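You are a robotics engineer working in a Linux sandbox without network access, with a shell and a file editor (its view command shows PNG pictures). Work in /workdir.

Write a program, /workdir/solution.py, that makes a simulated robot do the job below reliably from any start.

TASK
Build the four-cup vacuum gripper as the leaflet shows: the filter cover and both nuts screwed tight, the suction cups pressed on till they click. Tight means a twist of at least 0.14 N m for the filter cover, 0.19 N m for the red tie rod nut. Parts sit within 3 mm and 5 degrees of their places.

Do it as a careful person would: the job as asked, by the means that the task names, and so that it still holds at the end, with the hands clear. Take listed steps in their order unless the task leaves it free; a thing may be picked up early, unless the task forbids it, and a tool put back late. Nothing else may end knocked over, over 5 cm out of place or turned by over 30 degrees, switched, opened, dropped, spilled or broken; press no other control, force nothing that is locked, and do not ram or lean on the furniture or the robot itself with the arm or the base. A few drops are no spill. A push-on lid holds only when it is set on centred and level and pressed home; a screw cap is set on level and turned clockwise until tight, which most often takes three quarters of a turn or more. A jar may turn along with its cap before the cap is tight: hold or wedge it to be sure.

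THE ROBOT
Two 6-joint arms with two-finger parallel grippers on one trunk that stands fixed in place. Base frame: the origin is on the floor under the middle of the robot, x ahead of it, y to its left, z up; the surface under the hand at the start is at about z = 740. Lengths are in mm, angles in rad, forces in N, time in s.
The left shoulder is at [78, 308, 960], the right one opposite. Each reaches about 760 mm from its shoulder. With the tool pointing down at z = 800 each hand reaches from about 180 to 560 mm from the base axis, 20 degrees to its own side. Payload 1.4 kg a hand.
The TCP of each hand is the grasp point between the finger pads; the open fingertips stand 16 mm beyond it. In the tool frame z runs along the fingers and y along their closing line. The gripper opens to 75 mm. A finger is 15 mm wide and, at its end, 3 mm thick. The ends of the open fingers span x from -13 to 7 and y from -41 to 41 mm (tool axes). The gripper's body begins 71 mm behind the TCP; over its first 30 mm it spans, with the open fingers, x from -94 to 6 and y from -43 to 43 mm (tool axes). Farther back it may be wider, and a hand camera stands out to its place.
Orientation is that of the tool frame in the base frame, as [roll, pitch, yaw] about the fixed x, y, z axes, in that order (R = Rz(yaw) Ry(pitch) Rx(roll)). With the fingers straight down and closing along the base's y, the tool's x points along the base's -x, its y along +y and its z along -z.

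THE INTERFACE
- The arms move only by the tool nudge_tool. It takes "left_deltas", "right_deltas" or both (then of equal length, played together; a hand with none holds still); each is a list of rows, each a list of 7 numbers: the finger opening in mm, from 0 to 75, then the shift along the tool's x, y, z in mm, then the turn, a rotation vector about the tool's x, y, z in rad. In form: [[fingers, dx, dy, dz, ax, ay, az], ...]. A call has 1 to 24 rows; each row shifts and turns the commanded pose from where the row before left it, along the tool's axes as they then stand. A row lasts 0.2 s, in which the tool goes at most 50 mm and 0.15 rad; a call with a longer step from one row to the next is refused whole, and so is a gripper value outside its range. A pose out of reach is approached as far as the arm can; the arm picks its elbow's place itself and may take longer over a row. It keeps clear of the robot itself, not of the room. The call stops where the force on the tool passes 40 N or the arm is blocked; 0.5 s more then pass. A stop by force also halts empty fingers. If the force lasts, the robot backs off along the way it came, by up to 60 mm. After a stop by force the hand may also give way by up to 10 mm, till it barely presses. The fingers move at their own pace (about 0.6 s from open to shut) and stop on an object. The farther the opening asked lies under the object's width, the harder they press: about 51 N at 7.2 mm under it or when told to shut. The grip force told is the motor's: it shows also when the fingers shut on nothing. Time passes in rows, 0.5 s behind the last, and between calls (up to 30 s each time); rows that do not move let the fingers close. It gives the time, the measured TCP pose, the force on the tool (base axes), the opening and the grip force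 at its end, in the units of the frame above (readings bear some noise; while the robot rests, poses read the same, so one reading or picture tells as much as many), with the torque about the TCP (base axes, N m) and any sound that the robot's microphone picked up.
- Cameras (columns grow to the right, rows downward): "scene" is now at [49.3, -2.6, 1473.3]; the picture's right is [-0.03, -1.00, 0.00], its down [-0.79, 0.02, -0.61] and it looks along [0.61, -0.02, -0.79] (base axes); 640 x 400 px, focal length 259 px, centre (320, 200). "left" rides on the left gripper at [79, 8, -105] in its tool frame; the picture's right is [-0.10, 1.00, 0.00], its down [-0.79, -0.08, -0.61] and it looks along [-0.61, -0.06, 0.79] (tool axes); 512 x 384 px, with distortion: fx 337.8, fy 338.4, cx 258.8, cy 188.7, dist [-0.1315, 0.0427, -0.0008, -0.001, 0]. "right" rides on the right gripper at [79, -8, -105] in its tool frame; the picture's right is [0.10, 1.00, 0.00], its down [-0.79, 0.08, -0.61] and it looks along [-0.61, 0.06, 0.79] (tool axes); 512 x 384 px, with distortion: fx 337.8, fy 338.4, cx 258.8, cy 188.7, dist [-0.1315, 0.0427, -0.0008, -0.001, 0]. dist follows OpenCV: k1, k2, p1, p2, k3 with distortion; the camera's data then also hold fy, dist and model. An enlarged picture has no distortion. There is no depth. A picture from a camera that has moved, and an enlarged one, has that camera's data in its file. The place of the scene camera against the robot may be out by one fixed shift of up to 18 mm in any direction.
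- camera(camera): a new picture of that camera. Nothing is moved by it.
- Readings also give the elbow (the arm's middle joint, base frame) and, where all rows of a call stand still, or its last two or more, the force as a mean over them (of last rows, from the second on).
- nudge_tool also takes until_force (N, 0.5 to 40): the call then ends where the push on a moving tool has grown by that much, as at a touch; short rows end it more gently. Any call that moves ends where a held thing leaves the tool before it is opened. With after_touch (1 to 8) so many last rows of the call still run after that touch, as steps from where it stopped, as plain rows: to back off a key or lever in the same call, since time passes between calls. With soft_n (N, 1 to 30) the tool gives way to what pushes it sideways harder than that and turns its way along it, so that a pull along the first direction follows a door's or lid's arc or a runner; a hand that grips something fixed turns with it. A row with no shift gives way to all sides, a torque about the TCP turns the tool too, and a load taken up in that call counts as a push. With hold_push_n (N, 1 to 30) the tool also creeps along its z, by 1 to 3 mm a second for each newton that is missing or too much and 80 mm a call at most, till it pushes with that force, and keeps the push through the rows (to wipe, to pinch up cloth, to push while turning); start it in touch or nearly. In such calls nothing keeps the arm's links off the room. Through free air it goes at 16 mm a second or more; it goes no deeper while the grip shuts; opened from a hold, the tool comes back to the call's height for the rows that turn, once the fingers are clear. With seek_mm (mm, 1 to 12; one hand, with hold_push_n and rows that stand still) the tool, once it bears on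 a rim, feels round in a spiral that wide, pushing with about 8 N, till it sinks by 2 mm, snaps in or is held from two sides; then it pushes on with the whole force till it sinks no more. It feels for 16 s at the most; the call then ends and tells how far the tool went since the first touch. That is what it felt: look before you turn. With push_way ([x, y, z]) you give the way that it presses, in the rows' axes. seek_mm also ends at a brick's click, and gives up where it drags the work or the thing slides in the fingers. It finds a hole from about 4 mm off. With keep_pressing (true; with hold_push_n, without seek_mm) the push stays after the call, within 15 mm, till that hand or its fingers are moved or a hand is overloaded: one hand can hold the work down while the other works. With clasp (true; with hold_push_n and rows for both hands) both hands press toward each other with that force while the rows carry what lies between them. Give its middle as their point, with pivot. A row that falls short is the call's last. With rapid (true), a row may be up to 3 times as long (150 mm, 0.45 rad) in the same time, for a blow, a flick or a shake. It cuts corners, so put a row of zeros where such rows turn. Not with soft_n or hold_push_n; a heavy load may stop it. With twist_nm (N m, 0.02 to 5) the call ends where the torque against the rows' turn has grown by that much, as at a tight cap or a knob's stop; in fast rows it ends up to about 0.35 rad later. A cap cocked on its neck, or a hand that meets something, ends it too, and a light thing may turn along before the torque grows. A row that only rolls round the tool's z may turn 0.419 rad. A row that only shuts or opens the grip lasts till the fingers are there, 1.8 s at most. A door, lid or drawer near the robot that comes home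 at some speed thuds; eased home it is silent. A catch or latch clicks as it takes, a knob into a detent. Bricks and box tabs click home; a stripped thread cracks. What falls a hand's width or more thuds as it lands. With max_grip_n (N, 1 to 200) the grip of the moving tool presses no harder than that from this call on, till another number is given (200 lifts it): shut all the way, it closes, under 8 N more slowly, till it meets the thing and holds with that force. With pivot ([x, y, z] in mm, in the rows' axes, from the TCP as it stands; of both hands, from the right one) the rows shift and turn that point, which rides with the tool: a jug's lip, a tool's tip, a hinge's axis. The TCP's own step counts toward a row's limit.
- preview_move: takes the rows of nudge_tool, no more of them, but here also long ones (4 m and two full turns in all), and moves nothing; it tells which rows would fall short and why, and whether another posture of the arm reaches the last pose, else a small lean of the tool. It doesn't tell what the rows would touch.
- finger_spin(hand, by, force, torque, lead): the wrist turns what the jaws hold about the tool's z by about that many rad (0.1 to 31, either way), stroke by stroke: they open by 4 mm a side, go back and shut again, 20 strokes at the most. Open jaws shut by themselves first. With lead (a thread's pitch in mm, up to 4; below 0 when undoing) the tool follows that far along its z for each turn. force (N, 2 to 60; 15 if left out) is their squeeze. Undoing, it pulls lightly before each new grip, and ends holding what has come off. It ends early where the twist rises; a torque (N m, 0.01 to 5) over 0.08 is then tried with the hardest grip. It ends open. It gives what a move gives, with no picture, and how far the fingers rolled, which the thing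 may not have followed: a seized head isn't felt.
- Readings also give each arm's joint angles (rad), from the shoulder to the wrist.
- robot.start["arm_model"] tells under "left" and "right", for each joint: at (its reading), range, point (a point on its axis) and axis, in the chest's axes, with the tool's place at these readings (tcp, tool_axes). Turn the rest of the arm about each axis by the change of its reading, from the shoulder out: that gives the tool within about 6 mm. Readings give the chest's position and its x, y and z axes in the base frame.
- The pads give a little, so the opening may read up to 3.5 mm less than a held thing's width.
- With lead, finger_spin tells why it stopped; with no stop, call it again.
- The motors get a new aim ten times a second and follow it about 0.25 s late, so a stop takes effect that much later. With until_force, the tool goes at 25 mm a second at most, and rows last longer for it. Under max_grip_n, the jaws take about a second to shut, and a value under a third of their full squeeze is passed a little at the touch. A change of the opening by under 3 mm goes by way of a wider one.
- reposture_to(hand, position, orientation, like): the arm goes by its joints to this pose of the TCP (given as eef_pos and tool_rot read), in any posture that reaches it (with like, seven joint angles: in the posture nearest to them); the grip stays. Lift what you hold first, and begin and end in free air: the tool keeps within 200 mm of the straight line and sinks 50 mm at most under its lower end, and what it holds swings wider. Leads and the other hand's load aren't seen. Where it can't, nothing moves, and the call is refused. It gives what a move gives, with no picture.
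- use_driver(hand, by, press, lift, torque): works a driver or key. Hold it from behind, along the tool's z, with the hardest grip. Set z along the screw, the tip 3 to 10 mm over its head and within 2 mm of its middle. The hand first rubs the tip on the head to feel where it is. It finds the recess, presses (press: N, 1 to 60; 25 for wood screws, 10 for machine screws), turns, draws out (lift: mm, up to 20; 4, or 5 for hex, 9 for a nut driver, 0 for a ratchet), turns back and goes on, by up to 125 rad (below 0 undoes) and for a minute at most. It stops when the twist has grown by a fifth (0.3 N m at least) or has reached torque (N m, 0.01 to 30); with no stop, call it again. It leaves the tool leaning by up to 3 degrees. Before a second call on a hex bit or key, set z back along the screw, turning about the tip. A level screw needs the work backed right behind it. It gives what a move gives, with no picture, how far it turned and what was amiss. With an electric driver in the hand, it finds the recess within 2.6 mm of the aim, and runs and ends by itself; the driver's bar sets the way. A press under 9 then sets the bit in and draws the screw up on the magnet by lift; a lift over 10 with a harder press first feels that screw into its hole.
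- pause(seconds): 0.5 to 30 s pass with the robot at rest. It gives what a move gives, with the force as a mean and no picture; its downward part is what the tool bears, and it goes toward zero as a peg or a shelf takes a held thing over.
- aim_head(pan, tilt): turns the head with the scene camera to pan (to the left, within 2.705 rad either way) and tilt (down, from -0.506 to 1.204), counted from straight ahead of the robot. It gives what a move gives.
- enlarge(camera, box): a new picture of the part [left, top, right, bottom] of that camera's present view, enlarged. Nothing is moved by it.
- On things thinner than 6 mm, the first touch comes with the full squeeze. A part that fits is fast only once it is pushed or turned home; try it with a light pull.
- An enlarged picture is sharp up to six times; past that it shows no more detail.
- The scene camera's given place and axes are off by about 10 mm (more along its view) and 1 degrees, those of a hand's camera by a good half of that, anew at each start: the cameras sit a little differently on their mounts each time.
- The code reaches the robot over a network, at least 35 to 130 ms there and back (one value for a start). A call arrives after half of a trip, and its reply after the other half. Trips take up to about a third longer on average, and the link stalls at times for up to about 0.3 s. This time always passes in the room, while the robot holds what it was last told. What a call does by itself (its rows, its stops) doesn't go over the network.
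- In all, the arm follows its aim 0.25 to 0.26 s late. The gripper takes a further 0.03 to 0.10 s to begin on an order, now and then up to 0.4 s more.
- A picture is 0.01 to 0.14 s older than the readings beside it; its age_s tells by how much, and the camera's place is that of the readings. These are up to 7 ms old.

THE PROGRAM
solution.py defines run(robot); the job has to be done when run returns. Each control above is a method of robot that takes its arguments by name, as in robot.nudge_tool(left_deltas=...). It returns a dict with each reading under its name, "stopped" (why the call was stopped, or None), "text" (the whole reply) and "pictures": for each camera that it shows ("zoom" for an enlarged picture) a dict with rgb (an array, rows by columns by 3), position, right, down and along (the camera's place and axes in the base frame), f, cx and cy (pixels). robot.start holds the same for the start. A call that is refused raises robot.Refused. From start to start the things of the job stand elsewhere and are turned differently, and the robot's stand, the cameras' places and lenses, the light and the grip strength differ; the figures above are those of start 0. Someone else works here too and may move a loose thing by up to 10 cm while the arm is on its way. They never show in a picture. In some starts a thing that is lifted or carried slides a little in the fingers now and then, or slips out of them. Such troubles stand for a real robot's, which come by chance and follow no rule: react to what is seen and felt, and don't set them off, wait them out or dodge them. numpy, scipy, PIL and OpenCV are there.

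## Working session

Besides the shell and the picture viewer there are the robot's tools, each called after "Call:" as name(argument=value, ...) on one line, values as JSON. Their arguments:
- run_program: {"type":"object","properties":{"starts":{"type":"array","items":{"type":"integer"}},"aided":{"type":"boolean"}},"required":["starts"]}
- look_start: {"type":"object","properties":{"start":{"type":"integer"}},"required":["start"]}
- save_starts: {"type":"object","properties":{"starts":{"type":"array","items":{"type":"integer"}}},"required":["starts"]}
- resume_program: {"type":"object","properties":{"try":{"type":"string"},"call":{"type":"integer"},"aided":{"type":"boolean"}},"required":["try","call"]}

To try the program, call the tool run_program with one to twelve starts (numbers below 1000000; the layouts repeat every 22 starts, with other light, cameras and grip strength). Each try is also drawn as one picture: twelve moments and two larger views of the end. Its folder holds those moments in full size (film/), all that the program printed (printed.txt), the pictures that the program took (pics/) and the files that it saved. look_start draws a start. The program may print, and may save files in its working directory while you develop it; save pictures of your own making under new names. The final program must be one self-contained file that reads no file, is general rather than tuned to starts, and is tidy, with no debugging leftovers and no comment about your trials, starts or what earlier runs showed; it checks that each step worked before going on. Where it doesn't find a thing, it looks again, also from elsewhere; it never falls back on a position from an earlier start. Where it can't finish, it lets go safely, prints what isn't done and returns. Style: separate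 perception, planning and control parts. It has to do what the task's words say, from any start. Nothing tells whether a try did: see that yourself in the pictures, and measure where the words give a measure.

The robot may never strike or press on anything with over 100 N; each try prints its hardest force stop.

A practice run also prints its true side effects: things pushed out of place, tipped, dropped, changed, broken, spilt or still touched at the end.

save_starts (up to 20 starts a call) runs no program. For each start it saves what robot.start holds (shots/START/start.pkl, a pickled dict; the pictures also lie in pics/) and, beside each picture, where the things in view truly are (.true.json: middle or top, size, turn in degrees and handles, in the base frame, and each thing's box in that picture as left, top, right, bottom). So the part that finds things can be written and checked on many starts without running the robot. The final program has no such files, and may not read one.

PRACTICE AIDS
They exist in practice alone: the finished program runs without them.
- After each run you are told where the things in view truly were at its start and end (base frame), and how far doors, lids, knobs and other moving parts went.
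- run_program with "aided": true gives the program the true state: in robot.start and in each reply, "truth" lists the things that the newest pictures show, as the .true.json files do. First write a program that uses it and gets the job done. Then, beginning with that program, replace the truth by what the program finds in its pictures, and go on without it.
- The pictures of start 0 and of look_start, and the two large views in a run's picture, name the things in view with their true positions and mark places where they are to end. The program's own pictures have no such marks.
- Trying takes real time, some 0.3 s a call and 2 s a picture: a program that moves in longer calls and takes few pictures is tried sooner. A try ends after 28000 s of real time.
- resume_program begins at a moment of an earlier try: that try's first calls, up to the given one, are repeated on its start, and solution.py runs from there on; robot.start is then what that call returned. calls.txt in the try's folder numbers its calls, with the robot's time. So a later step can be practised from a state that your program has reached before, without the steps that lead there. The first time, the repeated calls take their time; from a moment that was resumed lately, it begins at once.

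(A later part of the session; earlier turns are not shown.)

```bash
cd /workdir && cat src/h_plan.py src/g_world.py
```

```text
# ======================================================================================
# Planning: room for the hand, grips, transfers and routes
# ======================================================================================

PAD = vec(-1, 0, 9.5)
MARGINS = (2, 4, 7, 11, 16)
TIP, SHANK, BODY = range(3)
HEADROOM = vec(1.5, 3, 4)
SPARE_OPENING, ROOM_COST = (7, 11, 17), (0.6, 0.2, 0.0)
LEANS = np.arange(-42, 73, 6) * RAD
DIRECTIONS = np.arange(24) * 15 * RAD
SLANT_STEP = 3 * RAD
TRAVEL_FLOOR, NO_LOAD = TABLE_Z + 68, np.zeros((0, 3))
HAND_BOXES = [((-96, -46, -101), (8, 46, -54)), ((-74, -30, -235), (-14, 30, -101)),
              ((-14, -12, -124), (80, 12, -112)), ((73, -22, -132), (103, 22, -102))]


@functools.lru_cache(maxsize=64)
def hand_cloud(opening):
    """Points on the hand in the tool frame, and for each whether it belongs to a TIP, a SHANK or the BODY."""
    fingers = []
    for side in (-1, 1):
        sections = np.array(finger_sections(opening, side)[:3])
        for a, b, count, across in ((*sections[:2], 7, 4), (*sections[1:], 5, 7)):
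            for near_inner, near_outer, far_outer, far_inner in np.linspace(a, b, count):
                fingers += [np.linspace(near_inner, far_inner, across), np.linspace(near_outer, far_outer, across)]
    fingers = np.concatenate(fingers)
    body = np.concatenate([box_surface(low, high, 14) for low, high in HAND_BOXES])
    return np.r_[fingers, body], np.r_[np.where(fingers[:, 2] > -1, TIP, SHANK), np.full(len(body), BODY)]


def motor_cloud(hand, R, p, q):
    """For a stack of tool poses, points on the underside of the motor that stands out from the wrist."""
    swing, pitch = -SIDE[hand] * q[:, 0], q[:, 1:4].sum(1) - math.pi
    along = np.c_[np.cos(swing) * np.cos(pitch), np.sin(swing) * np.cos(pitch), -np.sin(pitch)]
    middles = (R @ (-TOOL_OFFSET, 0, -TOOL_LENGTH) + p)[:, None] + vec(40, 75)[:, None] * along[:, None]
    shell = np.array([(0, 0, -34)] + [27 * heading(a) - 22 * UP for a in DIRECTIONS[::4]])
    return (middles[:, :, None] + shell).reshape(len(q), -1, 3)


class Relief:
    """The height of all that stands around, as seen from above, widened by each of the margins."""

    LOW, CELLS = vec(100, -800), (800, 1700)

    def __init__(self, things, pieces=()):
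        pieces = list(pieces) + [thing.pose(piece) for thing in things for piece in thing.shape.pieces]
        self.layers = np.zeros((len(MARGINS), *self.CELLS), np.int16)
        for piece in sorted(pieces, key=lambda corners: corners[:, 2].max()):
            hull = cv2.convexHull(np.round(16 * (piece[:, :2] - self.LOW)[:, ::-1]).astype(np.int32))
            height = round(10 * (piece[:, 2].max() - TABLE_Z))
            for layer, margin in zip(self.layers, MARGINS):
                cv2.fillConvexPoly(layer, hull, height, shift=4)
                cv2.polylines(layer, [hull], True, height, 2 * margin - 1, shift=4)

    def above(self, points, layer):
        """How high points are over what stands under them."""
        cells = np.clip(points[..., :2] - self.LOW + 0.5, 0, np.subtract(self.CELLS, 1)).astype(int)
        return points[..., 2] - TABLE_Z - self.layers[layer, cells[..., 0], cells[..., 1]] / 10

    def clearance(self, hand, R, p, q, opening, room):
        """For a stack of tool poses, by how much the hand could sink with margins to spare; room is 0, 1 or 2."""
        points, level = hand_cloud(round(opening))
        hand_gap = self.above(points @ R.transpose(0, 2, 1) + p[:, None], level + room) - HEADROOM[level]
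        return np.minimum(hand_gap.min(1), self.above(motor_cloud(hand, R, p, q), -1).min(1) - HEADROOM[BODY])


@functools.lru_cache(maxsize=None)
def own_relief(kind):
    thing = Thing(kind, Pose(None, (500, 0, TABLE_Z)))
    return thing.pose, Relief([thing])


def clears_itself(thing, R, p):
    """For a stack of tool poses, whether the body of the hand stays off the long thing that it holds."""
    pose, relief = own_relief(thing.kind)
    points, level = hand_cloud(0)
    return relief.above((pose * thing.pose.inv())(points[level == BODY] @ R.transpose(0, 2, 1) + p[:, None]), 1).min(1) > 1


class Grip:
    """A tool pose at which a hand can take or leave a resting thing. Grips of the same channel whose slants
    are equal hold the thing in the same way; the slant is the angle between the fingers and its axis."""

    def __init__(self, thing, hand, channel, pose, opening, cost):
        self.thing, self.hand, self.channel, self.pose, self.opening, self.cost = thing, hand, channel, pose, opening, cost
        self.slant = slant_of(pose.R.T @ thing.pose.axis)


def slant_of(axis_in_tool):
    return math.atan2(-axis_in_tool[0], -axis_in_tool[2])


def grip_place(thing):
    """The height along a thing at which it is held, and its width there."""
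    return thing.kind.low_grip if thing.inverted else thing.kind.grip


def holds_of(thing):
    """The ways to hold a resting thing with the tool upright: channel, point between the pads, direction, cost."""
    point, yaw = grip_place(thing)[0] * UP, thing.pose.yaw
    if thing.kind is FLANGE:
        return [(k % 12, point, yaw + turn, 0.0) for k, turn in enumerate(DIRECTIONS)]
    if not thing.kind.round:
        return [(offset, point + (sense * offset, 0, 0), yaw + (1 - sense) * math.pi / 2, (offset / 30) ** 2)
                for offset in (-20, 0, 20) for sense in (1, -1)]
    if thing.lying:
        return [(0, point, azimuth(thing.pose.axis) + turn, 0.0) for turn in (0, math.pi)]
    return [(0, point, direction, 0.0) for direction in DIRECTIONS]


def other_way_round(thing):
    return thing.at(thing.pose * Pose(rot_y(math.pi), thing.kind.height * UP))


class Planner:
    """Answers questions of reach and room for the table as it stands."""

    def __init__(self, world, models, things):
        wall = world.table.frame(list(itertools.product((-400, 900), (-world.table.half - 5, -2000), (1000,))))
        trunk = np.array(list(itertools.product((0, 150), (-420, 420), (905,))))
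        self.world, self.models, self.relief = world, models, Relief(things, [wall, trunk])

    def grips(self, thing, most_rise, lift=60.0, leans=LEANS):
        """All grips on a resting thing from which the hand can rise by `lift`. It may have to stay higher
        than it should, by `most_rise` at the most."""
        tilt = np.eye(3) if thing.kind.round else turn_onto(UP, thing.pose.axis)
        holds, width = holds_of(thing), grip_place(thing)[1]
        leaning = np.array([tool_axes(0, lean) for lean in leans])
        R = np.concatenate([tilt @ rot_z(hold[2]) @ leaning for hold in holds])
        p = np.repeat(thing.pose([hold[1] for hold in holds]), len(leans), axis=0) - R @ PAD
        awkward = np.add.outer([hold[3] for hold in holds], 0.5 * np.square(leans)).ravel()
        found = []
        for hand, model in self.models.items():
            q = model.rough_joints(R, p)
            slack = np.minimum(joint_slack(q), joint_slack(model.rough_joints(R, p + lift * UP)))
            near = np.flatnonzero(slack > 0.06)
            if not thing.kind.round:
                near = near[clears_itself(thing, R[near], p[near])]
            if not len(near):
                continue
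            rises = np.array([np.maximum(0, -self.relief.clearance(hand, R[near], p[near], q[near], width + spare, room))
                              for room, spare in enumerate(SPARE_OPENING)])
            costs = np.where(rises <= most_rise, np.array(ROOM_COST)[:, None] + 0.3 * rises / most_rise, np.inf)
            for column, (k, room) in enumerate(zip(near, costs.argmin(0))):
                if np.isfinite(costs[room, column]):
                    cost = costs[room, column] + awkward[k] + 0.4 * ramp(slack[k], 0.35, 0.06)
                    found.append(Grip(thing, hand, (hand, holds[k // len(leans)][0]),
                                      Pose(R[k], p[k] + rises[room, column] * UP), width + SPARE_OPENING[room], cost))
        return found

    def turning_range(self, thing, hand):
        """The longest unbroken run of upright grips on a seated screw part, in clockwise order."""
        grips = {round(azimuth(-grip.pose.R[:, 0]) / DIRECTIONS[1]) % len(DIRECTIONS): grip
                 for grip in self.grips(thing, 2.0, 40.0, [0.0]) if grip.hand == hand}
        runs = [list(itertools.takewhile(bool, (grips.get((first - k) % len(DIRECTIONS)) for k in range(len(DIRECTIONS)))))
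                for first in grips]
        return max(runs, key=len, default=[])

    def seating_grips(self, seated, depth=0.0):
        """The grips with which a part can be put in its place."""
        if seated.kind.torque:
            ranges = [self.turning_range(seated, hand) for hand in self.models]
            grips = [run[0] for run in ranges if len(run) >= 4]
        else:
            grips = self.grips(seated, seated.kind.free_fall, depth + 45)
        for grip in grips:
            grip.cost += (grip.slant / (30 * RAD)) ** 2 * (seated.kind is not FLANGE)
        return grips

    def free_spots(self, radius):
        """Spots on the bare table, well apart and within easy reach, that have the most room around them."""
        x, y = np.mgrid[0:Relief.CELLS[0]:5, 0:Relief.CELLS[1]:5]
        ground = np.dstack([x + Relief.LOW[0], y + Relief.LOW[1], np.full(x.shape, TABLE_Z)])
        room = 5 * cv2.distanceTransform((self.relief.layers[0, ::5, ::5] == 0).astype(np.uint8), cv2.DIST_L2, 5)
        worth = np.where(self.world.table.holds(ground, radius + 25) & (room > radius + 8), np.minimum(room, 110), -np.inf)
        reach = {hand: np.linalg.norm((ground - shoulder(hand))[..., :2], axis=-1) for hand in SIDE}
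        spots = []
        for hands in [list(SIDE)] * 3 + [[hand] for hand in SIDE] * 2:
            score = worth - sum(np.maximum(0, np.abs(reach[hand] - 350) - 80) for hand in hands)
            if np.isfinite(score.max()):
                spots.append(ground[np.unravel_index(score.argmax(), score.shape)])
                worth[np.linalg.norm(ground - spots[-1], axis=-1) < 70] = -np.inf
        return spots

    def stopovers(self, kind):
        """The places and poses in which a part might be set down for a new grip."""
        if kind.round:
            return [Thing(kind, pose) for spot in self.free_spots(kind.height / 2 + 10)
                    for pose in [kind.upright(spot)] + [kind.lying(spot, yaw) for yaw in DIRECTIONS[::2]]]
        things = [Thing(kind, kind.upright(spot, yaw)) for spot in self.free_spots(25) for yaw in DIRECTIONS[:12]]
        return [thing for thing in things if self.has_room(thing)]

    def has_room(self, thing):
        """Whether a long thing would rest on the bare table with some room around it."""
        points = thing.pose(footprint(thing.kind))
        return self.world.table.holds(points, 8).all() and self.relief.above(points, 3).min() > -0.5

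    def taking_grips(self, thing):
        ways = [thing, other_way_round(thing)] if thing.lying and thing.kind.reversible else [thing]
        return [grip for way in ways for grip in self.grips(way, thing.kind.grip_play)]

    def transfer(self, things, last_grips):
        """The first leg of the cheapest way to bring one of the things to one of the last grips, by way of
        stopovers if need be: the thing, the grip that takes it and the grip that leaves it, or None."""
        takes = [(thing, grip) for thing in things for grip in self.taking_grips(thing)]
        goals = [(grip, grip.cost, 3 * RAD) for grip in last_grips]
        best = cheapest_leg(takes, goals)
        if takes and goals and (best is None or best[0] > 1.3):
            stops = [self.grips(stop, stop.kind.grip_play) for stop in self.stopovers(things[0].kind)]
            leaves = goals
            for _ in range(3):
                onward = onward_costs(leaves)
                rests = [min((grip.cost + onward(grip)[0] for grip in grips), default=math.inf) for grips in stops]
                leaves = goals + [(grip, grip.cost + rest + stopover_cost(grip.thing), tolerated_tilt(grip.thing))
                                  for grips, rest in zip(stops, rests) if rest < math.inf for grip in grips]
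            best = cheapest_leg(takes, leaves)
        return best

    def ladder(self, hand, q):
        """Readings that lift the tool step by step, drawing it in where the arm would be too short."""
        model, rungs = self.models[hand], [q]
        pose = model.tool(q)
        inward = unit((shoulder(hand) - pose.p) * (1, 1, 0))
        for lift in range(30, 271, 30):
            tries = [model.joints(pose.shifted(lift * UP + back * inward)) for back in range(0, max(1, lift - 50), 15)]
            rungs += [q for q in tries if joint_slack(q) > 0][:1]
        return rungs

    def is_clear(self, hand, start, end, opening, load, gap=12):
        """Whether the hand and the points of its load stay well clear on a straight line of the joints."""
        q = np.linspace(start, end, 2 + int(np.abs(end - start).max() / 0.04))
        poses = [self.models[hand].tool(each) for each in q]
        R, p = np.array([pose.R for pose in poses]), np.array([pose.p for pose in poses])
        points = np.r_[hand_cloud(round(opening))[0], load] @ R.transpose(0, 2, 1) + p[:, None]
        points = np.concatenate([points, motor_cloud(hand, R, p, q)], axis=1)
        return points[..., 2].min() > TRAVEL_FLOOR and self.relief.above(points, -1).min() > gap

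    def route(self, hand, start, end, opening, load, detour=True):
        """Corners, as joint readings, of a way up from one place, across and down to another; or None."""
        def is_clear(a, b):
            return self.is_clear(hand, a, b, opening, load)

        up, down = self.ladder(hand, start), self.ladder(hand, end)
        clear_up, clear_down = ([k for k, q in enumerate(rungs) if is_clear(q, q)] for rungs in (up, down))
        for i, j in sorted(itertools.product(clear_up, clear_down), key=sum):
            if is_clear(up[i], down[j]):
                return [up[1:i + 1], [down[j]], down[:j][::-1]]
        for reach, height in ((290, 100), (330, 20), (250, 190)) * detour:
            swing = -SIDE[hand] * (start[0] + end[0]) / 2
            via = self.models[hand].joints(Pose(tool_axes(swing, 0.3), shoulder(hand) + reach * heading(swing) + height * UP))
            legs = [self.route(hand, a, b, opening, load, False) for a, b in ((start, via), (via, end))]
            if None not in legs:
                return legs[0] + legs[1]
        return None


def stopover_cost(thing):
    return 1.0 + (0.5 if thing.lying else thing.kind.topple_cost)


def tolerated_tilt(thing):
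    """How far from its resting pose a part may be tilted as it is let go."""
    return 27 * RAD if thing.lying else thing.kind.steadiness


def onward_costs(leaves):
    """From (grip, cost, tolerated tilt) of the ways to leave a part, a function that gives the cost of the
    best of them, and its grip, for a part that has been taken with some grip."""
    table, turn = {}, round(2 * math.pi / SLANT_STEP)
    for grip, cost, tolerance in leaves:
        most = round(tolerance / SLANT_STEP)
        for off in range(-most, most + 1):
            key = grip.channel, (round(grip.slant / SLANT_STEP) + off) % turn
            total = cost + 0.6 * (off / max(most, 1)) ** 2
            if total < table.get(key, (math.inf,))[0]:
                table[key] = total, grip
    return lambda grip: table.get((grip.channel, round(grip.slant / SLANT_STEP) % turn), (math.inf, None))


def cheapest_leg(takes, leaves):
    onward = onward_costs(leaves)
    legs = [(grip.cost + onward(grip)[0], thing, grip, onward(grip)[1]) for thing, grip in takes if onward(grip)[1]]
    return min(legs, key=lambda leg: leg[0], default=None)


def building_sites(world, models):
    """Poses of the flange at which the arms can screw on it, best first, with the loose parts in the way of each."""
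    fixed = Planner(world, models, world.boards + [world.leaflet])
    outlines = [np.concatenate([part.pose(piece) for piece in part.shape.pieces] if part.kind.round else
                               [part.pose(footprint(part.kind))]) for part in world.loose]
    sites = []
    for x, y, yaw in itertools.product(range(300, 441, 10), range(-140, 141, 10), range(60, 121, 10)):
        flange = Thing(FLANGE, Pose(rot_z(yaw * RAD), (x, y, TABLE_Z)))
        reaches = [sorted(norm((flange.pose((along, 0, 0)) - shoulder(hand))[:2]) for hand in SIDE) for along in (-ROD_X, 0, ROD_X)]
        if max(reach[0] for reach in reaches) > 445 or not fixed.has_room(flange):
            continue
        gaps = []
        for outline in outlines:
            local = np.abs(flange.pose.inv()(outline)[:, :2])
            gaps.append(min(np.linalg.norm(np.maximum(local - (135, 24), 0), axis=1).min(), np.hypot(*local.T).min() - 45))
        cost = sum((1.5 + part.kind.topple_cost + 3 * (not part.kind.round)) if gap < 28 else 0.8 * ramp(gap, 80, 28)
                   for part, gap in zip(world.loose, gaps))
        cost += sum(ramp(near, 400, 445) + ramp(far, 440, 600) for near, far in reaches) + abs(yaw - 90) / 60
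        sites.append((cost, flange, [part for part, gap in zip(world.loose, gaps) if gap < 28]))
    return sorted(sites, key=lambda site: site[0])


def viewpoints(planner, hand, landmarks, count):
    """Joint readings, as unlike each other as can be, at which the hand's camera looks at one of the landmarks."""
    model, gaze, found = planner.models[hand], unit((-0.45, 0, 0.9)), []
    for landmark, direction, lean, distance in itertools.product(landmarks, DIRECTIONS, (-0.4, -0.1, 0.2, 0.5), (280, 340)):
        R = tool_axes(direction, lean)
        pose = Pose(R, landmark - R @ (distance * gaze + model.mount.p))
        q = model.joints(pose)
        if joint_slack(q) > 0.15 and pose.p[2] > TABLE_Z + 130 and planner.is_clear(hand, q, q, 75, NO_LOAD, 40):
            found.append(q)
    found = np.array(found).reshape(-1, 6)
    weighted, chosen = found * (2, 1, 1, 1, 1.5, 0.6), []
    apart = -np.linalg.norm(weighted - weighted.mean(0), axis=1)
    for k in range(min(count, len(found))):
        chosen.append(apart.argmax())
        apart = np.linalg.norm(weighted[:, None] - weighted[chosen], axis=2).min(1)
    return found[chosen]


# ======================================================================================
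# Perception: the state of the table
# ======================================================================================

ROUND_KINDS = (FILTER, COVER, SPACER, SPRING, PLUNGER, NUT, CUP)
TABLE_POINTS = np.array([(x, y, TABLE_Z) for x in range(280, 700, 15) for y in range(-600, 700, 15)], float)


class Setback(Exception):
    """A step did not work out; it may be tried again."""


class World:
    """What is known of the table: its top, the leaflet, the boards, the assembly and the loose parts."""

    def __init__(self):
        self.table, self.leaflet, self.scene_pose = None, None, None
        self.boards, self.loose, self.filled = [], [], []
        self.assembly, self.carried = Thing(FLANGE, Pose(None, TABLE_Z * UP)), False

    def things(self, *without):
        standing = self.boards + [self.leaflet] + [self.assembly] * (not self.carried) + self.loose
        return [thing for thing in standing if thing not in without]

    def bodies(self, *without):
        return bodies_of(self.things(*without))

    def wanted(self, kind):
        return sum(slot.kind is kind and slot not in self.filled for slots in STEPS for slot in slots)

    def fill(self, slot):
        self.filled.append(slot)
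        shape = Shape().join(self.assembly.shape, (0, 0, 0)).join(slot.kind.shape, slot.at)
        self.assembly = Thing(FLANGE, self.assembly.pose, shape)

    def seat(self, slot):
        return Thing(slot.kind, self.assembly.pose * Pose(None, slot.at))

    def remove(self, thing):
        self.loose = [other for other in self.loose if other is not thing]
        self.carried = thing is self.assembly

    def add(self, thing):
        if thing.kind is FLANGE:
            self.assembly, self.carried = thing.at(Pose(rot_z(thing.pose.yaw), (*thing.pose.p[:2], TABLE_Z))), False
            return self.assembly
        self.loose.append(thing)
        return thing

    def replace(self, old, new):
        self.remove(old)
        return self.add(new)

    def read(self, picture, pose):
        """Finds everything anew in a picture of the whole table."""
        view = View(picture, self.scene_pose or pose)
        view = View(picture, view.pose, table_balance(view, TABLE_POINTS))
        table = self.table or Table(view)
        evidence = Evidence(view, 4, [], table)
        leaflet = self.leaflet or best_match(evidence, Thing(LEAFLET, Pose()), [
            table.frame * Pose(rot_z(yaw * RAD), (450, 0, 0)) for yaw in range(-20, 21, 5)], 120)
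        boards = [find_large(evidence, Thing(kind, Pose(None, TABLE_Z * UP)), np.arange(-48, 49, 6) * RAD, 1)
                  for kind in BOARDS]
        if leaflet:
            evidence.paint(leaflet.body)
        assembly = find_large(evidence, self.assembly, np.arange(0, 180, 6) * RAD)
        if None in boards + [assembly, leaflet]:
            raise Setback('the flange, a board or the leaflet is not in view')
        if self.scene_pose is None:
            start = view.pose
            for _ in range(2):
                view.pose = level_camera(view, boards + [assembly])
            foot = view.on_level(View(picture, start).project(leaflet.pose.p), TABLE_Z)
            self.leaflet = refined(view, leaflet.at(Pose(leaflet.pose.R, foot)))
            self.scene_pose, self.table, self.boards, self.assembly = view.pose, Table(view), boards, assembly
        else:
            self.boards, self.assembly = [refined(view, board) for board in boards], refined(view, assembly)
        self.loose = []
        evidence = Evidence(view, 4, self.bodies(), self.table)
        for kind in (CARRIER, KEEPER):
            bar = self.wanted(kind) and find_large(evidence, Thing(kind, Pose(None, (TABLE_Z + 6) * UP)),
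                                                   np.arange(0, 180, 6) * RAD)
            if bar:
                self.loose.append(sight_bar(evidence, bar, self.bodies(), self.boards, 0.5).thing)
                evidence.paint(self.loose[-1].body)
        self.add_round_parts(Evidence(view, 2, self.bodies(), self.table), 0.5)
        return view

    def missing(self, kind):
        return self.wanted(kind) - sum(thing.kind is kind for thing in self.loose)

    def add_round_parts(self, evidence, height_error):
        """Enters the likeliest of the parts in a view that are still missing."""
        kinds = [kind for kind in ROUND_KINDS if self.missing(kind)]
        for sighting in find_round_parts(evidence, kinds, self.bodies(), self.boards, height_error):
            if self.missing(sighting.thing.kind):
                self.loose.append(sighting.thing)
```

```bash
cd /workdir && cat src/f_calibrate.py exp/hooks.py exp/e7.py exp/e8.py mk.sh rs.sh py dev.py
```

```text
# ======================================================================================
# Perception: where the hands and their cameras truly are
# ======================================================================================

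class ArmModel:
    """Takes the joint readings of an arm to the true poses of its tool and its camera. It learns the
    joints' zero errors, their sag under weight, the place of the arm and the seat of the camera."""

    ZEROS, PLACE, SAG, SEAT = slice(0, 6), slice(6, 12), slice(12, 16), slice(16, 22)
    USUAL = np.r_[np.zeros(12), 0.0, 0.0, 0.09, 0.13, np.zeros(6)]
    SPREAD = np.r_[0.02, 0.03, 0.03, 0.05, 0.04, 0.05, [22] * 3, [0.02] * 3, 0.02, 0.02, 0.04, 0.04, [4] * 3, [0.008] * 3]
    ROUGHNESS = vec(0.6, 0.6, 0.6, 0.003, 0.003, 0.003)
    GAZE = Pose(None, (0, 0, 230))

    def __init__(self, hand):
        self.hand, self.sightings = hand, []
        self.seat_seen, self.seat_weight = nominal_mount(hand), np.zeros((6, 6))
        self.adopt(self.USUAL)

    def adopt(self, values):
        self.values = values
        self.place = Pose(None, shoulder(self.hand)).nudged(values[self.PLACE]) * Pose(None, -shoulder(self.hand))
        self.mount = nominal_mount(self.hand).nudged(values[self.SEAT])

    def bend(self, q):
        """How far the joints truly stand from their readings."""
        frames = arm_frames(self.hand, q)
        weight_at = frames[-1]((-40, 0, -90))
        axes = [frames[1].R[:, 1]] * 3 + [SIDE[self.hand] * frames[4].R[:, 0]]
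        levers = [axis[1] * (weight_at - frame.p)[0] - axis[0] * (weight_at - frame.p)[1]
                  for axis, frame in zip(axes, frames[1:5])]
        return self.values[self.ZEROS] + np.r_[0, self.values[self.SAG] * levers / 1000, 0]

    def tool(self, q):
        return self.place * tool_pose(self.hand, q + self.bend(q))

    def camera(self, q):
        return self.tool(q) * self.mount

    def joints(self, pose):
        """The readings at which the tool has this pose; NaN if there are none."""
        local = self.place.inv() * pose
        true = joints_for(self.hand, local.R, local.p)
        return true - self.bend(true - self.bend(true))

    def rough_joints(self, R, p):
        """As joints, for a stack of poses and without the sag."""
        back = self.place.inv()
        return joints_for(self.hand, back.R @ R, back(p)) - self.values[self.ZEROS]

    def learn_seat(self, mount, information):
        self.seat_seen, self.seat_weight = mount, np.linalg.cholesky(information + 1e-9 * np.eye(6)).T
        self.refit()

    def learn(self, q, camera, information):
        """Enters a camera pose that was measured at these readings, with its information about the gaze point."""
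        spread = np.linalg.inv(information + 1e-6 * np.eye(6)) + np.diag(self.ROUGHNESS ** 2)
        self.sightings.append((q, camera * self.GAZE, np.linalg.cholesky(np.linalg.inv(spread)).T))
        self.refit()

    def misfits(self):
        return [weight @ (self.camera(q) * self.GAZE).twist_to(seen) for q, seen, weight in self.sightings]

    def refit(self):
        def residuals(x):
            self.adopt(self.USUAL + x * self.SPREAD)
            softened = [m / (1 + m @ m / 25) ** 0.25 for m in self.misfits()]
            return np.concatenate([x, self.seat_weight @ self.mount.twist_to(self.seat_seen)] + softened)

        residuals(least_squares(residuals, (self.values - self.USUAL) / self.SPREAD, method='lm', ftol=1e-4).x)


def camera_shifted(view, shift):
    """The pose of a camera that has been turned so that its picture moves by so many pixels."""
    return Pose(turn_onto(view.rays(view.centre + shift), view.rays(view.centre)) @ view.pose.R, view.pose.p)


def locate_camera(view, landmarks, others, lost):
    """The fit that puts the camera of a view right among known bodies. If it is lost, it first
    slides and turns their image over the picture."""
    if lost:
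        evidence, start, tries = Evidence(view, 4), view.pose, []
        for roll in np.arange(-6, 6.1, 1.5) * RAD:
            evidence.view.pose = start * Pose(rot_z(roll))
            worth, _, shift = evidence.slide(landmarks, 20, 0.3)
            tries.append((worth, camera_shifted(evidence.view, shift)))
        view.pose = max(tries, key=lambda t: t[0])[1]
    for reaches in ((16, 12, 10, 8, 6, 5) if lost else (8, 6, 4), (4, 3, 2, 2)):
        gaze = view.pose * ArmModel.GAZE
        fit = fit_edges([view], landmarks, others, reaches, pose_prior(12, 0.05), gaze.p)
        view.pose = fit.motion.inv() * view.pose
    return fit


def locate_fingers(shots, mount):
    """The seat of a hand's camera from (picture, opening) pairs in which the fingers stand out against
    the table: its pose in the tool frame, the information about it, and the share of edges that agree."""
    views = [(View(picture, mount), [(finger_shape(opening), Pose())]) for picture, opening in shots]
    evidence = Evidence(views[0][0], 1)
    shift = evidence.slide(views[0][1], 40, 20.0)[2]
    seat = mount.shifted(140 * (evidence.view.rays(evidence.view.centre) - evidence.view.rays(evidence.view.centre + shift)))
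    prior = pose_prior(4, 0.008)
    for reach in (10, 8, 6, 4, 3, 2, 2, 2):
        rows = []
        for view, fingers in views:
            view.pose = seat
            outline = Outline(view, fingers)
            rows.append((-edge_jacobian(view, outline, seat.p), *find_edges(view, outline, reach)))
        step, information, support = solve_edges(rows, reach, prior, mount.twist_to(seat))
        seat = seat.nudged(step)
    return seat, information, support


# ---------------- development hooks ----------------
import pickle, time, base64, zlib
np.set_printoptions(precision=2, suppress=True, linewidth=200)
_LOG = open('log.txt', 'a')
CALLS = [0]
NOW = [0.0]
def say(*a):
    print(f'[{CALLS[0]} {NOW[0]:.0f}s]', *a, file=_LOG, flush=True)
_call = Rig.call
def _logged(self, name, **k):
    try:
        r = _call(self, name, **k)
    except Setback as e:
        CALLS[0] += 1; say('REFUSED', name, e); raise
    CALLS[0] += 1; NOW[0] = r.get('time_s', NOW[0])
    if name not in ('enlarge', 'camera'):
        opts = {a: b for a, b in k.items() if 'deltas' not in a}
        h = 'left' if 'left_deltas' in k or k.get('hand') == 'left' else 'right'
        lines = [l for l in r['text'].split('\n') if l and 'joints allow' not in l and not l.startswith(('left_', 'right_', 'time_s', 'chest', 'head pan'))]
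        if h + '_eef_pos' in r:
            print(f'[{CALLS[0]} {NOW[0]:.1f}]', name[:5], h[0], len(k.get(h + '_deltas', [])), opts or '', 'p', r[h + '_eef_pos'], 'F', r.get(h + '_mean force', r[h + '_wrist_force']), 'T', r[h + '_ft_torque'],
                  'w', r[h + '_grip_width'], r[h + '_finger_force'], lines or '', file=open('moves.txt', 'a'))
    return r
Rig.call = _logged
KINDS = {k.name: k for k in BOARDS + [LEAFLET, FLANGE, CARRIER, KEEPER] + list(ROUND_KINDS)}
SLOTS = [s for ss in STEPS for s in ss]
def _p(p): return (p.R, p.p)
def _t(t): return t and (t.kind.name, _p(t.pose))
def _T(t): return t and Thing(KINDS[t[0]], Pose(*t[1]))
def state_of(job):
    w = job.world
    return dict(calls=CALLS[0], table=(_p(w.table.frame), w.table.half), scene=_p(w.scene_pose), things=[_t(t) for t in w.boards + [w.leaflet, w.assembly] + w.loose], filled=[SLOTS.index(s) for s in w.filled],
                arms={h: dict(values=a.model.values, sightings=[(q, _p(s), W) for q, s, W in a.model.sightings], seat=(_p(a.model.seat_seen), a.model.seat_weight),
                              balance=a.balance, opening=a.opening, load=_t(a.load), lens={k: v for k, v in a.lens.items() if k != 'rgb'}) for h, a in job.arms.items()})
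def restore_world(w, d):
    w.table = Table.__new__(Table); w.table.frame, w.table.half = Pose(*d['table'][0]), d['table'][1]; w.scene_pose = Pose(*d['scene'])
    T = [_T(t) for t in d['things']]; w.boards, w.leaflet, w.assembly, w.loose = T[:2], T[2], T[3], T[4:]
    for k in d['filled']: w.fill(SLOTS[k])
    return w
def restore_model(m, a):
    m.adopt(a['values']); m.sightings = [(q, Pose(*s), W) for q, s, W in a['sightings']]; m.seat_seen, m.seat_weight = Pose(*a['seat'][0]), a['seat'][1]
    return m
def resumed(cls, robot, blob):
    d = pickle.loads(zlib.decompress(base64.b64decode(blob)))
    if 'left_eef_pos' not in robot.start:
        robot.start = robot.pause(seconds=0.5); d['calls'] += 1
    robot.start = dict(robot.start, pictures={h: d['arms'][h]['lens'] for h in SIDE})
    job = cls(robot); restore_world(job.world, d); CALLS[0] = d['calls']
    for h, a in d['arms'].items():
        arm = job.arms[h]; restore_model(arm.model, a); arm.balance, arm.opening, arm.load = a['balance'], a['opening'], _T(a['load'])
    return job
def checkpoint(job, label):
    pickle.dump(state_of(job), open(f'state_{CALLS[0]:04d}.pkl', 'wb')); say('CHECKPOINT', label)
def shot(job, arm, view, bodies, others, label):
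    im = (255 * np.clip(view.rgb / np.percentile(view.rgb, 99.5), 0, 1) ** .8).astype(np.uint8); im = cv2.resize(im, None, fx=2, fy=2, interpolation=cv2.INTER_CUBIC)
    if bodies:
        for p in (Outline(view, bodies, others, 3).pixels + .5) * 2 - .5: im[int(round(p[1])), int(round(p[0]))] = (255, 0, 255)
    cv2.imwrite(f'v{CALLS[0]:04d}_{label}.jpg', im[..., ::-1], [1, 88])
    pickle.dump(dict(state=state_of(job), hand=arm.hand, q=arm.q, width=arm.width, picture=view.picture, pose=_p(view.pose)), open(f'v{CALLS[0]:04d}_{label}.pkl', 'wb'))
def tw(a, b):
    t = a.twist_to(b); return f'{t[:3].round(2)} {(t[3:] / RAD).round(1)}'

import traceback
def desc(g): return f"{g.hand[0]} dir{round(azimuth(-g.pose.R[:,0])/RAD)} lean{round(slant_of(g.pose.R.T@UP)/RAD)} open{g.opening}"
def fetch(job,kind,goalf,things=None):
    for leg in range(4):
        w=job.world; things=things or [t for t in w.loose if t.kind is kind]
        P=job.planner(*([] if kind.round else things)); goals=goalf(P); best=P.transfer(things,goals)
        if best is None: raise Setback('no plan')
        c,t,a,b=best; say('PLAN',kind.name,t.middle,desc(a),'>',desc(b),round(c,1),'final' if b in goals else 'stop')
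        arm=job.take(t,a)
        if b in goals: return arm,b
        things=[job.put_down(arm,b)]
def verify(job,arm,slot):
    w=job.world; frame=job.find_assembly(arm,arm.look()); t=Thing(slot.kind,frame*Pose(None,slot.at))
    v=arm.look(t.pose(t.shape.box_corners),200); f=fit_edges([v],[t.body],[(w.assembly.shape,frame)],(32,24,16,12,8,6,4,3,2,2),pose_prior((.5,.5,6),(.02,.02,.01)))
    shot(job,arm,v,[(t.shape,f.motion*t.pose)],[(w.assembly.shape,frame)],'verify'); say('VERIFY',slot.kind.name,round(f.support,2),(frame.inv()*f.motion*t.pose).p,(f.motion*t.pose).axis)
def screw(job,arm,slot,seated):
    run=job.planner().turning_range(job.world.seat(slot),arm.hand); span=min(len(run)-1,8)*15; say('span',span)
    arm.grip(0.0,max_grip_n=10.0); total=0
    axis=(seated*arm.load.pose); start=arm.pose
    for stroke in range(8):
        for k in range(int(span/30)):
            p0=arm.pose; goal=start.turned_about(rot(-axis.axis*30*RAD*(k+1)),axis.p); goal=goal.shifted((p0.p[2]-goal.p[2])*UP)
            arm.follow(arm.line(goal,20)+[goal]*2,burden=-3.0 if k==0 else 0.0); total+=30
            say('turn',total,'z',round((arm.pose*arm.load.pose).p[2]-740,2),tw(arm.pose,goal),'T',arm.read('ft_torque'),'F',arm.read('wrist_force'),arm.width)
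            tight=arm.read('ft_torque')[2]>0.2
            if tight: break
        arm.follow([arm.pose],burden=3.0); z=arm.pose.p[2]
        arm.grip(slot.kind.grip[1]+8)
        if tight: break
        start=start.shifted((z-start.p[2])*UP); arm.move(start,30); arm.settle(start,0.6,2,1); arm.grip(0.0,max_grip_n=10.0)
def run(robot):
    job=Handler(robot); job.survey(); w=job.world
    for a in job.arms.values(): job.calibrate(a)
    site=[s for s in building_sites(w,job.models) if not s[2]][0][1]
    arm,b=fetch(job,FLANGE,lambda P:P.seating_grips(site),[w.assembly]); job.put_down(arm,b)
    for slot in SLOTS:
        checkpoint(job,f'before {slot.kind.name} {slot.at}')
        for attempt in range(2):
          try:
            arm,b=fetch(job,slot.kind,lambda P:P.seating_grips(w.seat(slot),slot.depth))
            seated=job.offer(arm,slot,b); rise=max(0,b.pose.p[2]-(w.seat(slot).pose((0,0,slot.kind.grip[0]))-b.pose.R@PAD)[2]); say('rise',rise)
            short=job.lower(arm,seated.shifted((rise if rise>3.5 else 0)*UP),0 if rise>3.5 else 6); say('SHORT',slot.kind.name,round(short,1))
            if slot.kind.torque: screw(job,arm,slot,seated)
            if slot.kind is CUP:
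                for f in (5,10,15,20):
                    arm.still(5,hold_push_n=f,push_way=[float(x) for x in -arm.pose.R[2]]); say('push',f,tw(arm.pose,seated),arm.read('wrist_force'))
            job.let_go(arm,b.opening,HOVER+(slot.depth-40 if slot.depth>40 else 0)); verify(job,arm,slot); break
          except Exception as e:
            say('FAILED',traceback.format_exc()[-500:])
            if any(a.load for a in job.arms.values()): return
            job.survey()
        w.fill(slot)
    checkpoint(job,'end')
    for a in job.arms.values(): job.park(a)

def run(robot):
    job=resumed(Handler,robot,BLOB); w=job.world; a=job.arms['right']; D=[]
    for pose in (Pose(tool_axes(1.0,0.0),(390,0,900)),Pose(tool_axes(0.3,0.5),(560,-200,860))):
        job.go(a,a.joints(pose)); q0=a.q; cmd=q0.copy(); rec=[]
        def step(to,extra=0):
            nonlocal cmd
            s=tool_pose(a.hand,cmd).inv()*tool_pose(a.hand,to); cmd=to
            a.send([[float(v) for v in (a.opening,*s.p,*rotvec(s.R))]]+[[a.opening]+[0.]*6]*extra); rec.append((cmd-q0,a.q-q0,np.delete(a.read('joint angles'),2),a.read('wrist_force')))
        for d,n in ((.004,7),(-.004,12),(.004,10)):
            for k in range(n): step(cmd+d)
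        step(cmd,5); step(cmd,5)
        rng=np.random.default_rng(1)
        for k in range(14): step(q0+rng.uniform(-.04,.04,6))
        step(cmd,5)
        D.append(rec); pickle.dump(D,open('fr.pkl','wb'))
    P=job.planner(); a.grip(30.)
    best=None
    for x in range(560,720,10):
      for y in range(-560,-100,10):
        d=azimuth(vec(x,y,0)-shoulder('right')); ok=True
        for lean in (58,72):
            pose=Pose(tool_axes(d,lean*RAD),(x,y,800)); q=a.model.joints(pose); pts=pose(hand_cloud(30)[0]); 
            ok&=joint_slack(q)>.1 and (P.relief.above(pts*(1,1,0)+740*UP,3)>-.5).all()
        if ok and best is None: best=(x,y,d)
    say(best); x,y,d=best
    for lean in (58,72):
        pose=Pose(tool_axes(d,lean*RAD),(x,y,740)); low=pose(hand_cloud(30)[0])[:,2].min()-740; pose=pose.shifted(-low*UP)
        job.go(a,a.joints(pose.shifted(20*UP))); last=pose.shifted(20*UP); off=None
        for k in range(14):
            s=tool_pose(a.hand,a.joints(last)).inv()*tool_pose(a.hand,a.joints(last.shifted(-5*UP))); last=last.shifted(-5*UP)
            a.send([[float(v) for v in (a.opening,*s.p,*rotvec(s.R))]]+[[a.opening]+[0.]*6]*2)
            say(lean,'cmd',round(last.p[2]-pose.p[2],1),'cloud low',round(a.pose(hand_cloud(30)[0])[:,2].min()-740,1),'tcp',a.pose.p,'lean',round(slant_of(a.pose.R.T@UP)/RAD,1),a.read('mean force'))
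            if a.read('mean force')[2]>5: break
        a.move(a.pose.shifted(70*UP))
#!/bin/bash
cat "$@" > /workdir/solution.py
#!/bin/bash
# rs.sh state.pkl exp.py : builds a solution that resumes from a state
cd /workdir; cat src/*.py exp/hooks.py > solution.py
python3 -c "
import sys,zlib,base64;print('BLOB=',repr(base64.b64encode(zlib.compress(open('$1','rb').read())).decode()))" >> solution.py
shift; cat "$@" >> solution.py
#!/bin/bash
cd /workdir; PYTHONPATH=/workdir:$PYTHONPATH OMP_NUM_THREADS=1 OPENBLAS_NUM_THREADS=1 exec python3 "$@"
import sys,pickle,glob,os,time
import numpy as np
np.set_printoptions(precision=2,suppress=True,linewidth=200)
for _f in sorted(glob.glob('/workdir/src/*.py')):
    exec(compile(open(_f).read(),_f,'exec'),globals())
from mont import mont
def load(run): return pickle.load(open(f'/workdir/runs/{run}/log.pkl','rb'))
def readpose(r,h): return Pose(Rotation.from_euler('xyz', r[h+'_tool_rot']).as_matrix(), r[h+'_eef_pos'])
def readq(r,h): return np.delete(np.array(r[h+'_joint angles']),2)
def campose(p): return Pose(Rotation.from_matrix(np.c_[p['right'],p['down'],p['along']]).as_matrix(),p['position'])
def draw(view,bodies,others=(),z=1,g=.8,im=None,col=(255,0,255)):
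    if im is None:
        im=(255*np.clip(view.rgb/np.percentile(view.rgb,99.5),0,1)**g).astype(np.uint8); im=cv2.resize(im,None,fx=z,fy=z,interpolation=cv2.INTER_CUBIC)
    if bodies:
        o=Outline(view,bodies,others,3)
        for p in (o.pixels+.5)*z-.5: im[int(round(p[1])),int(round(p[0]))]=col
    return im
import io
_h=open('/workdir/exp/hooks.py').read()
exec(_h[_h.index('KINDS = {'):_h.index('def resumed')])
def rec(f):
    d=pickle.load(open(f,'rb')); w=restore_world(World(),d['state']); a=d['state']['arms'][d['hand']]; m=restore_model(ArmModel(d['hand']),a)
    v=View(d['picture'],Pose(*d['pose']),a['balance'],[(hand_shape(d['width'],0.7),m.mount.inv())])
    return w,m,v,d,_T(a['load'])
```

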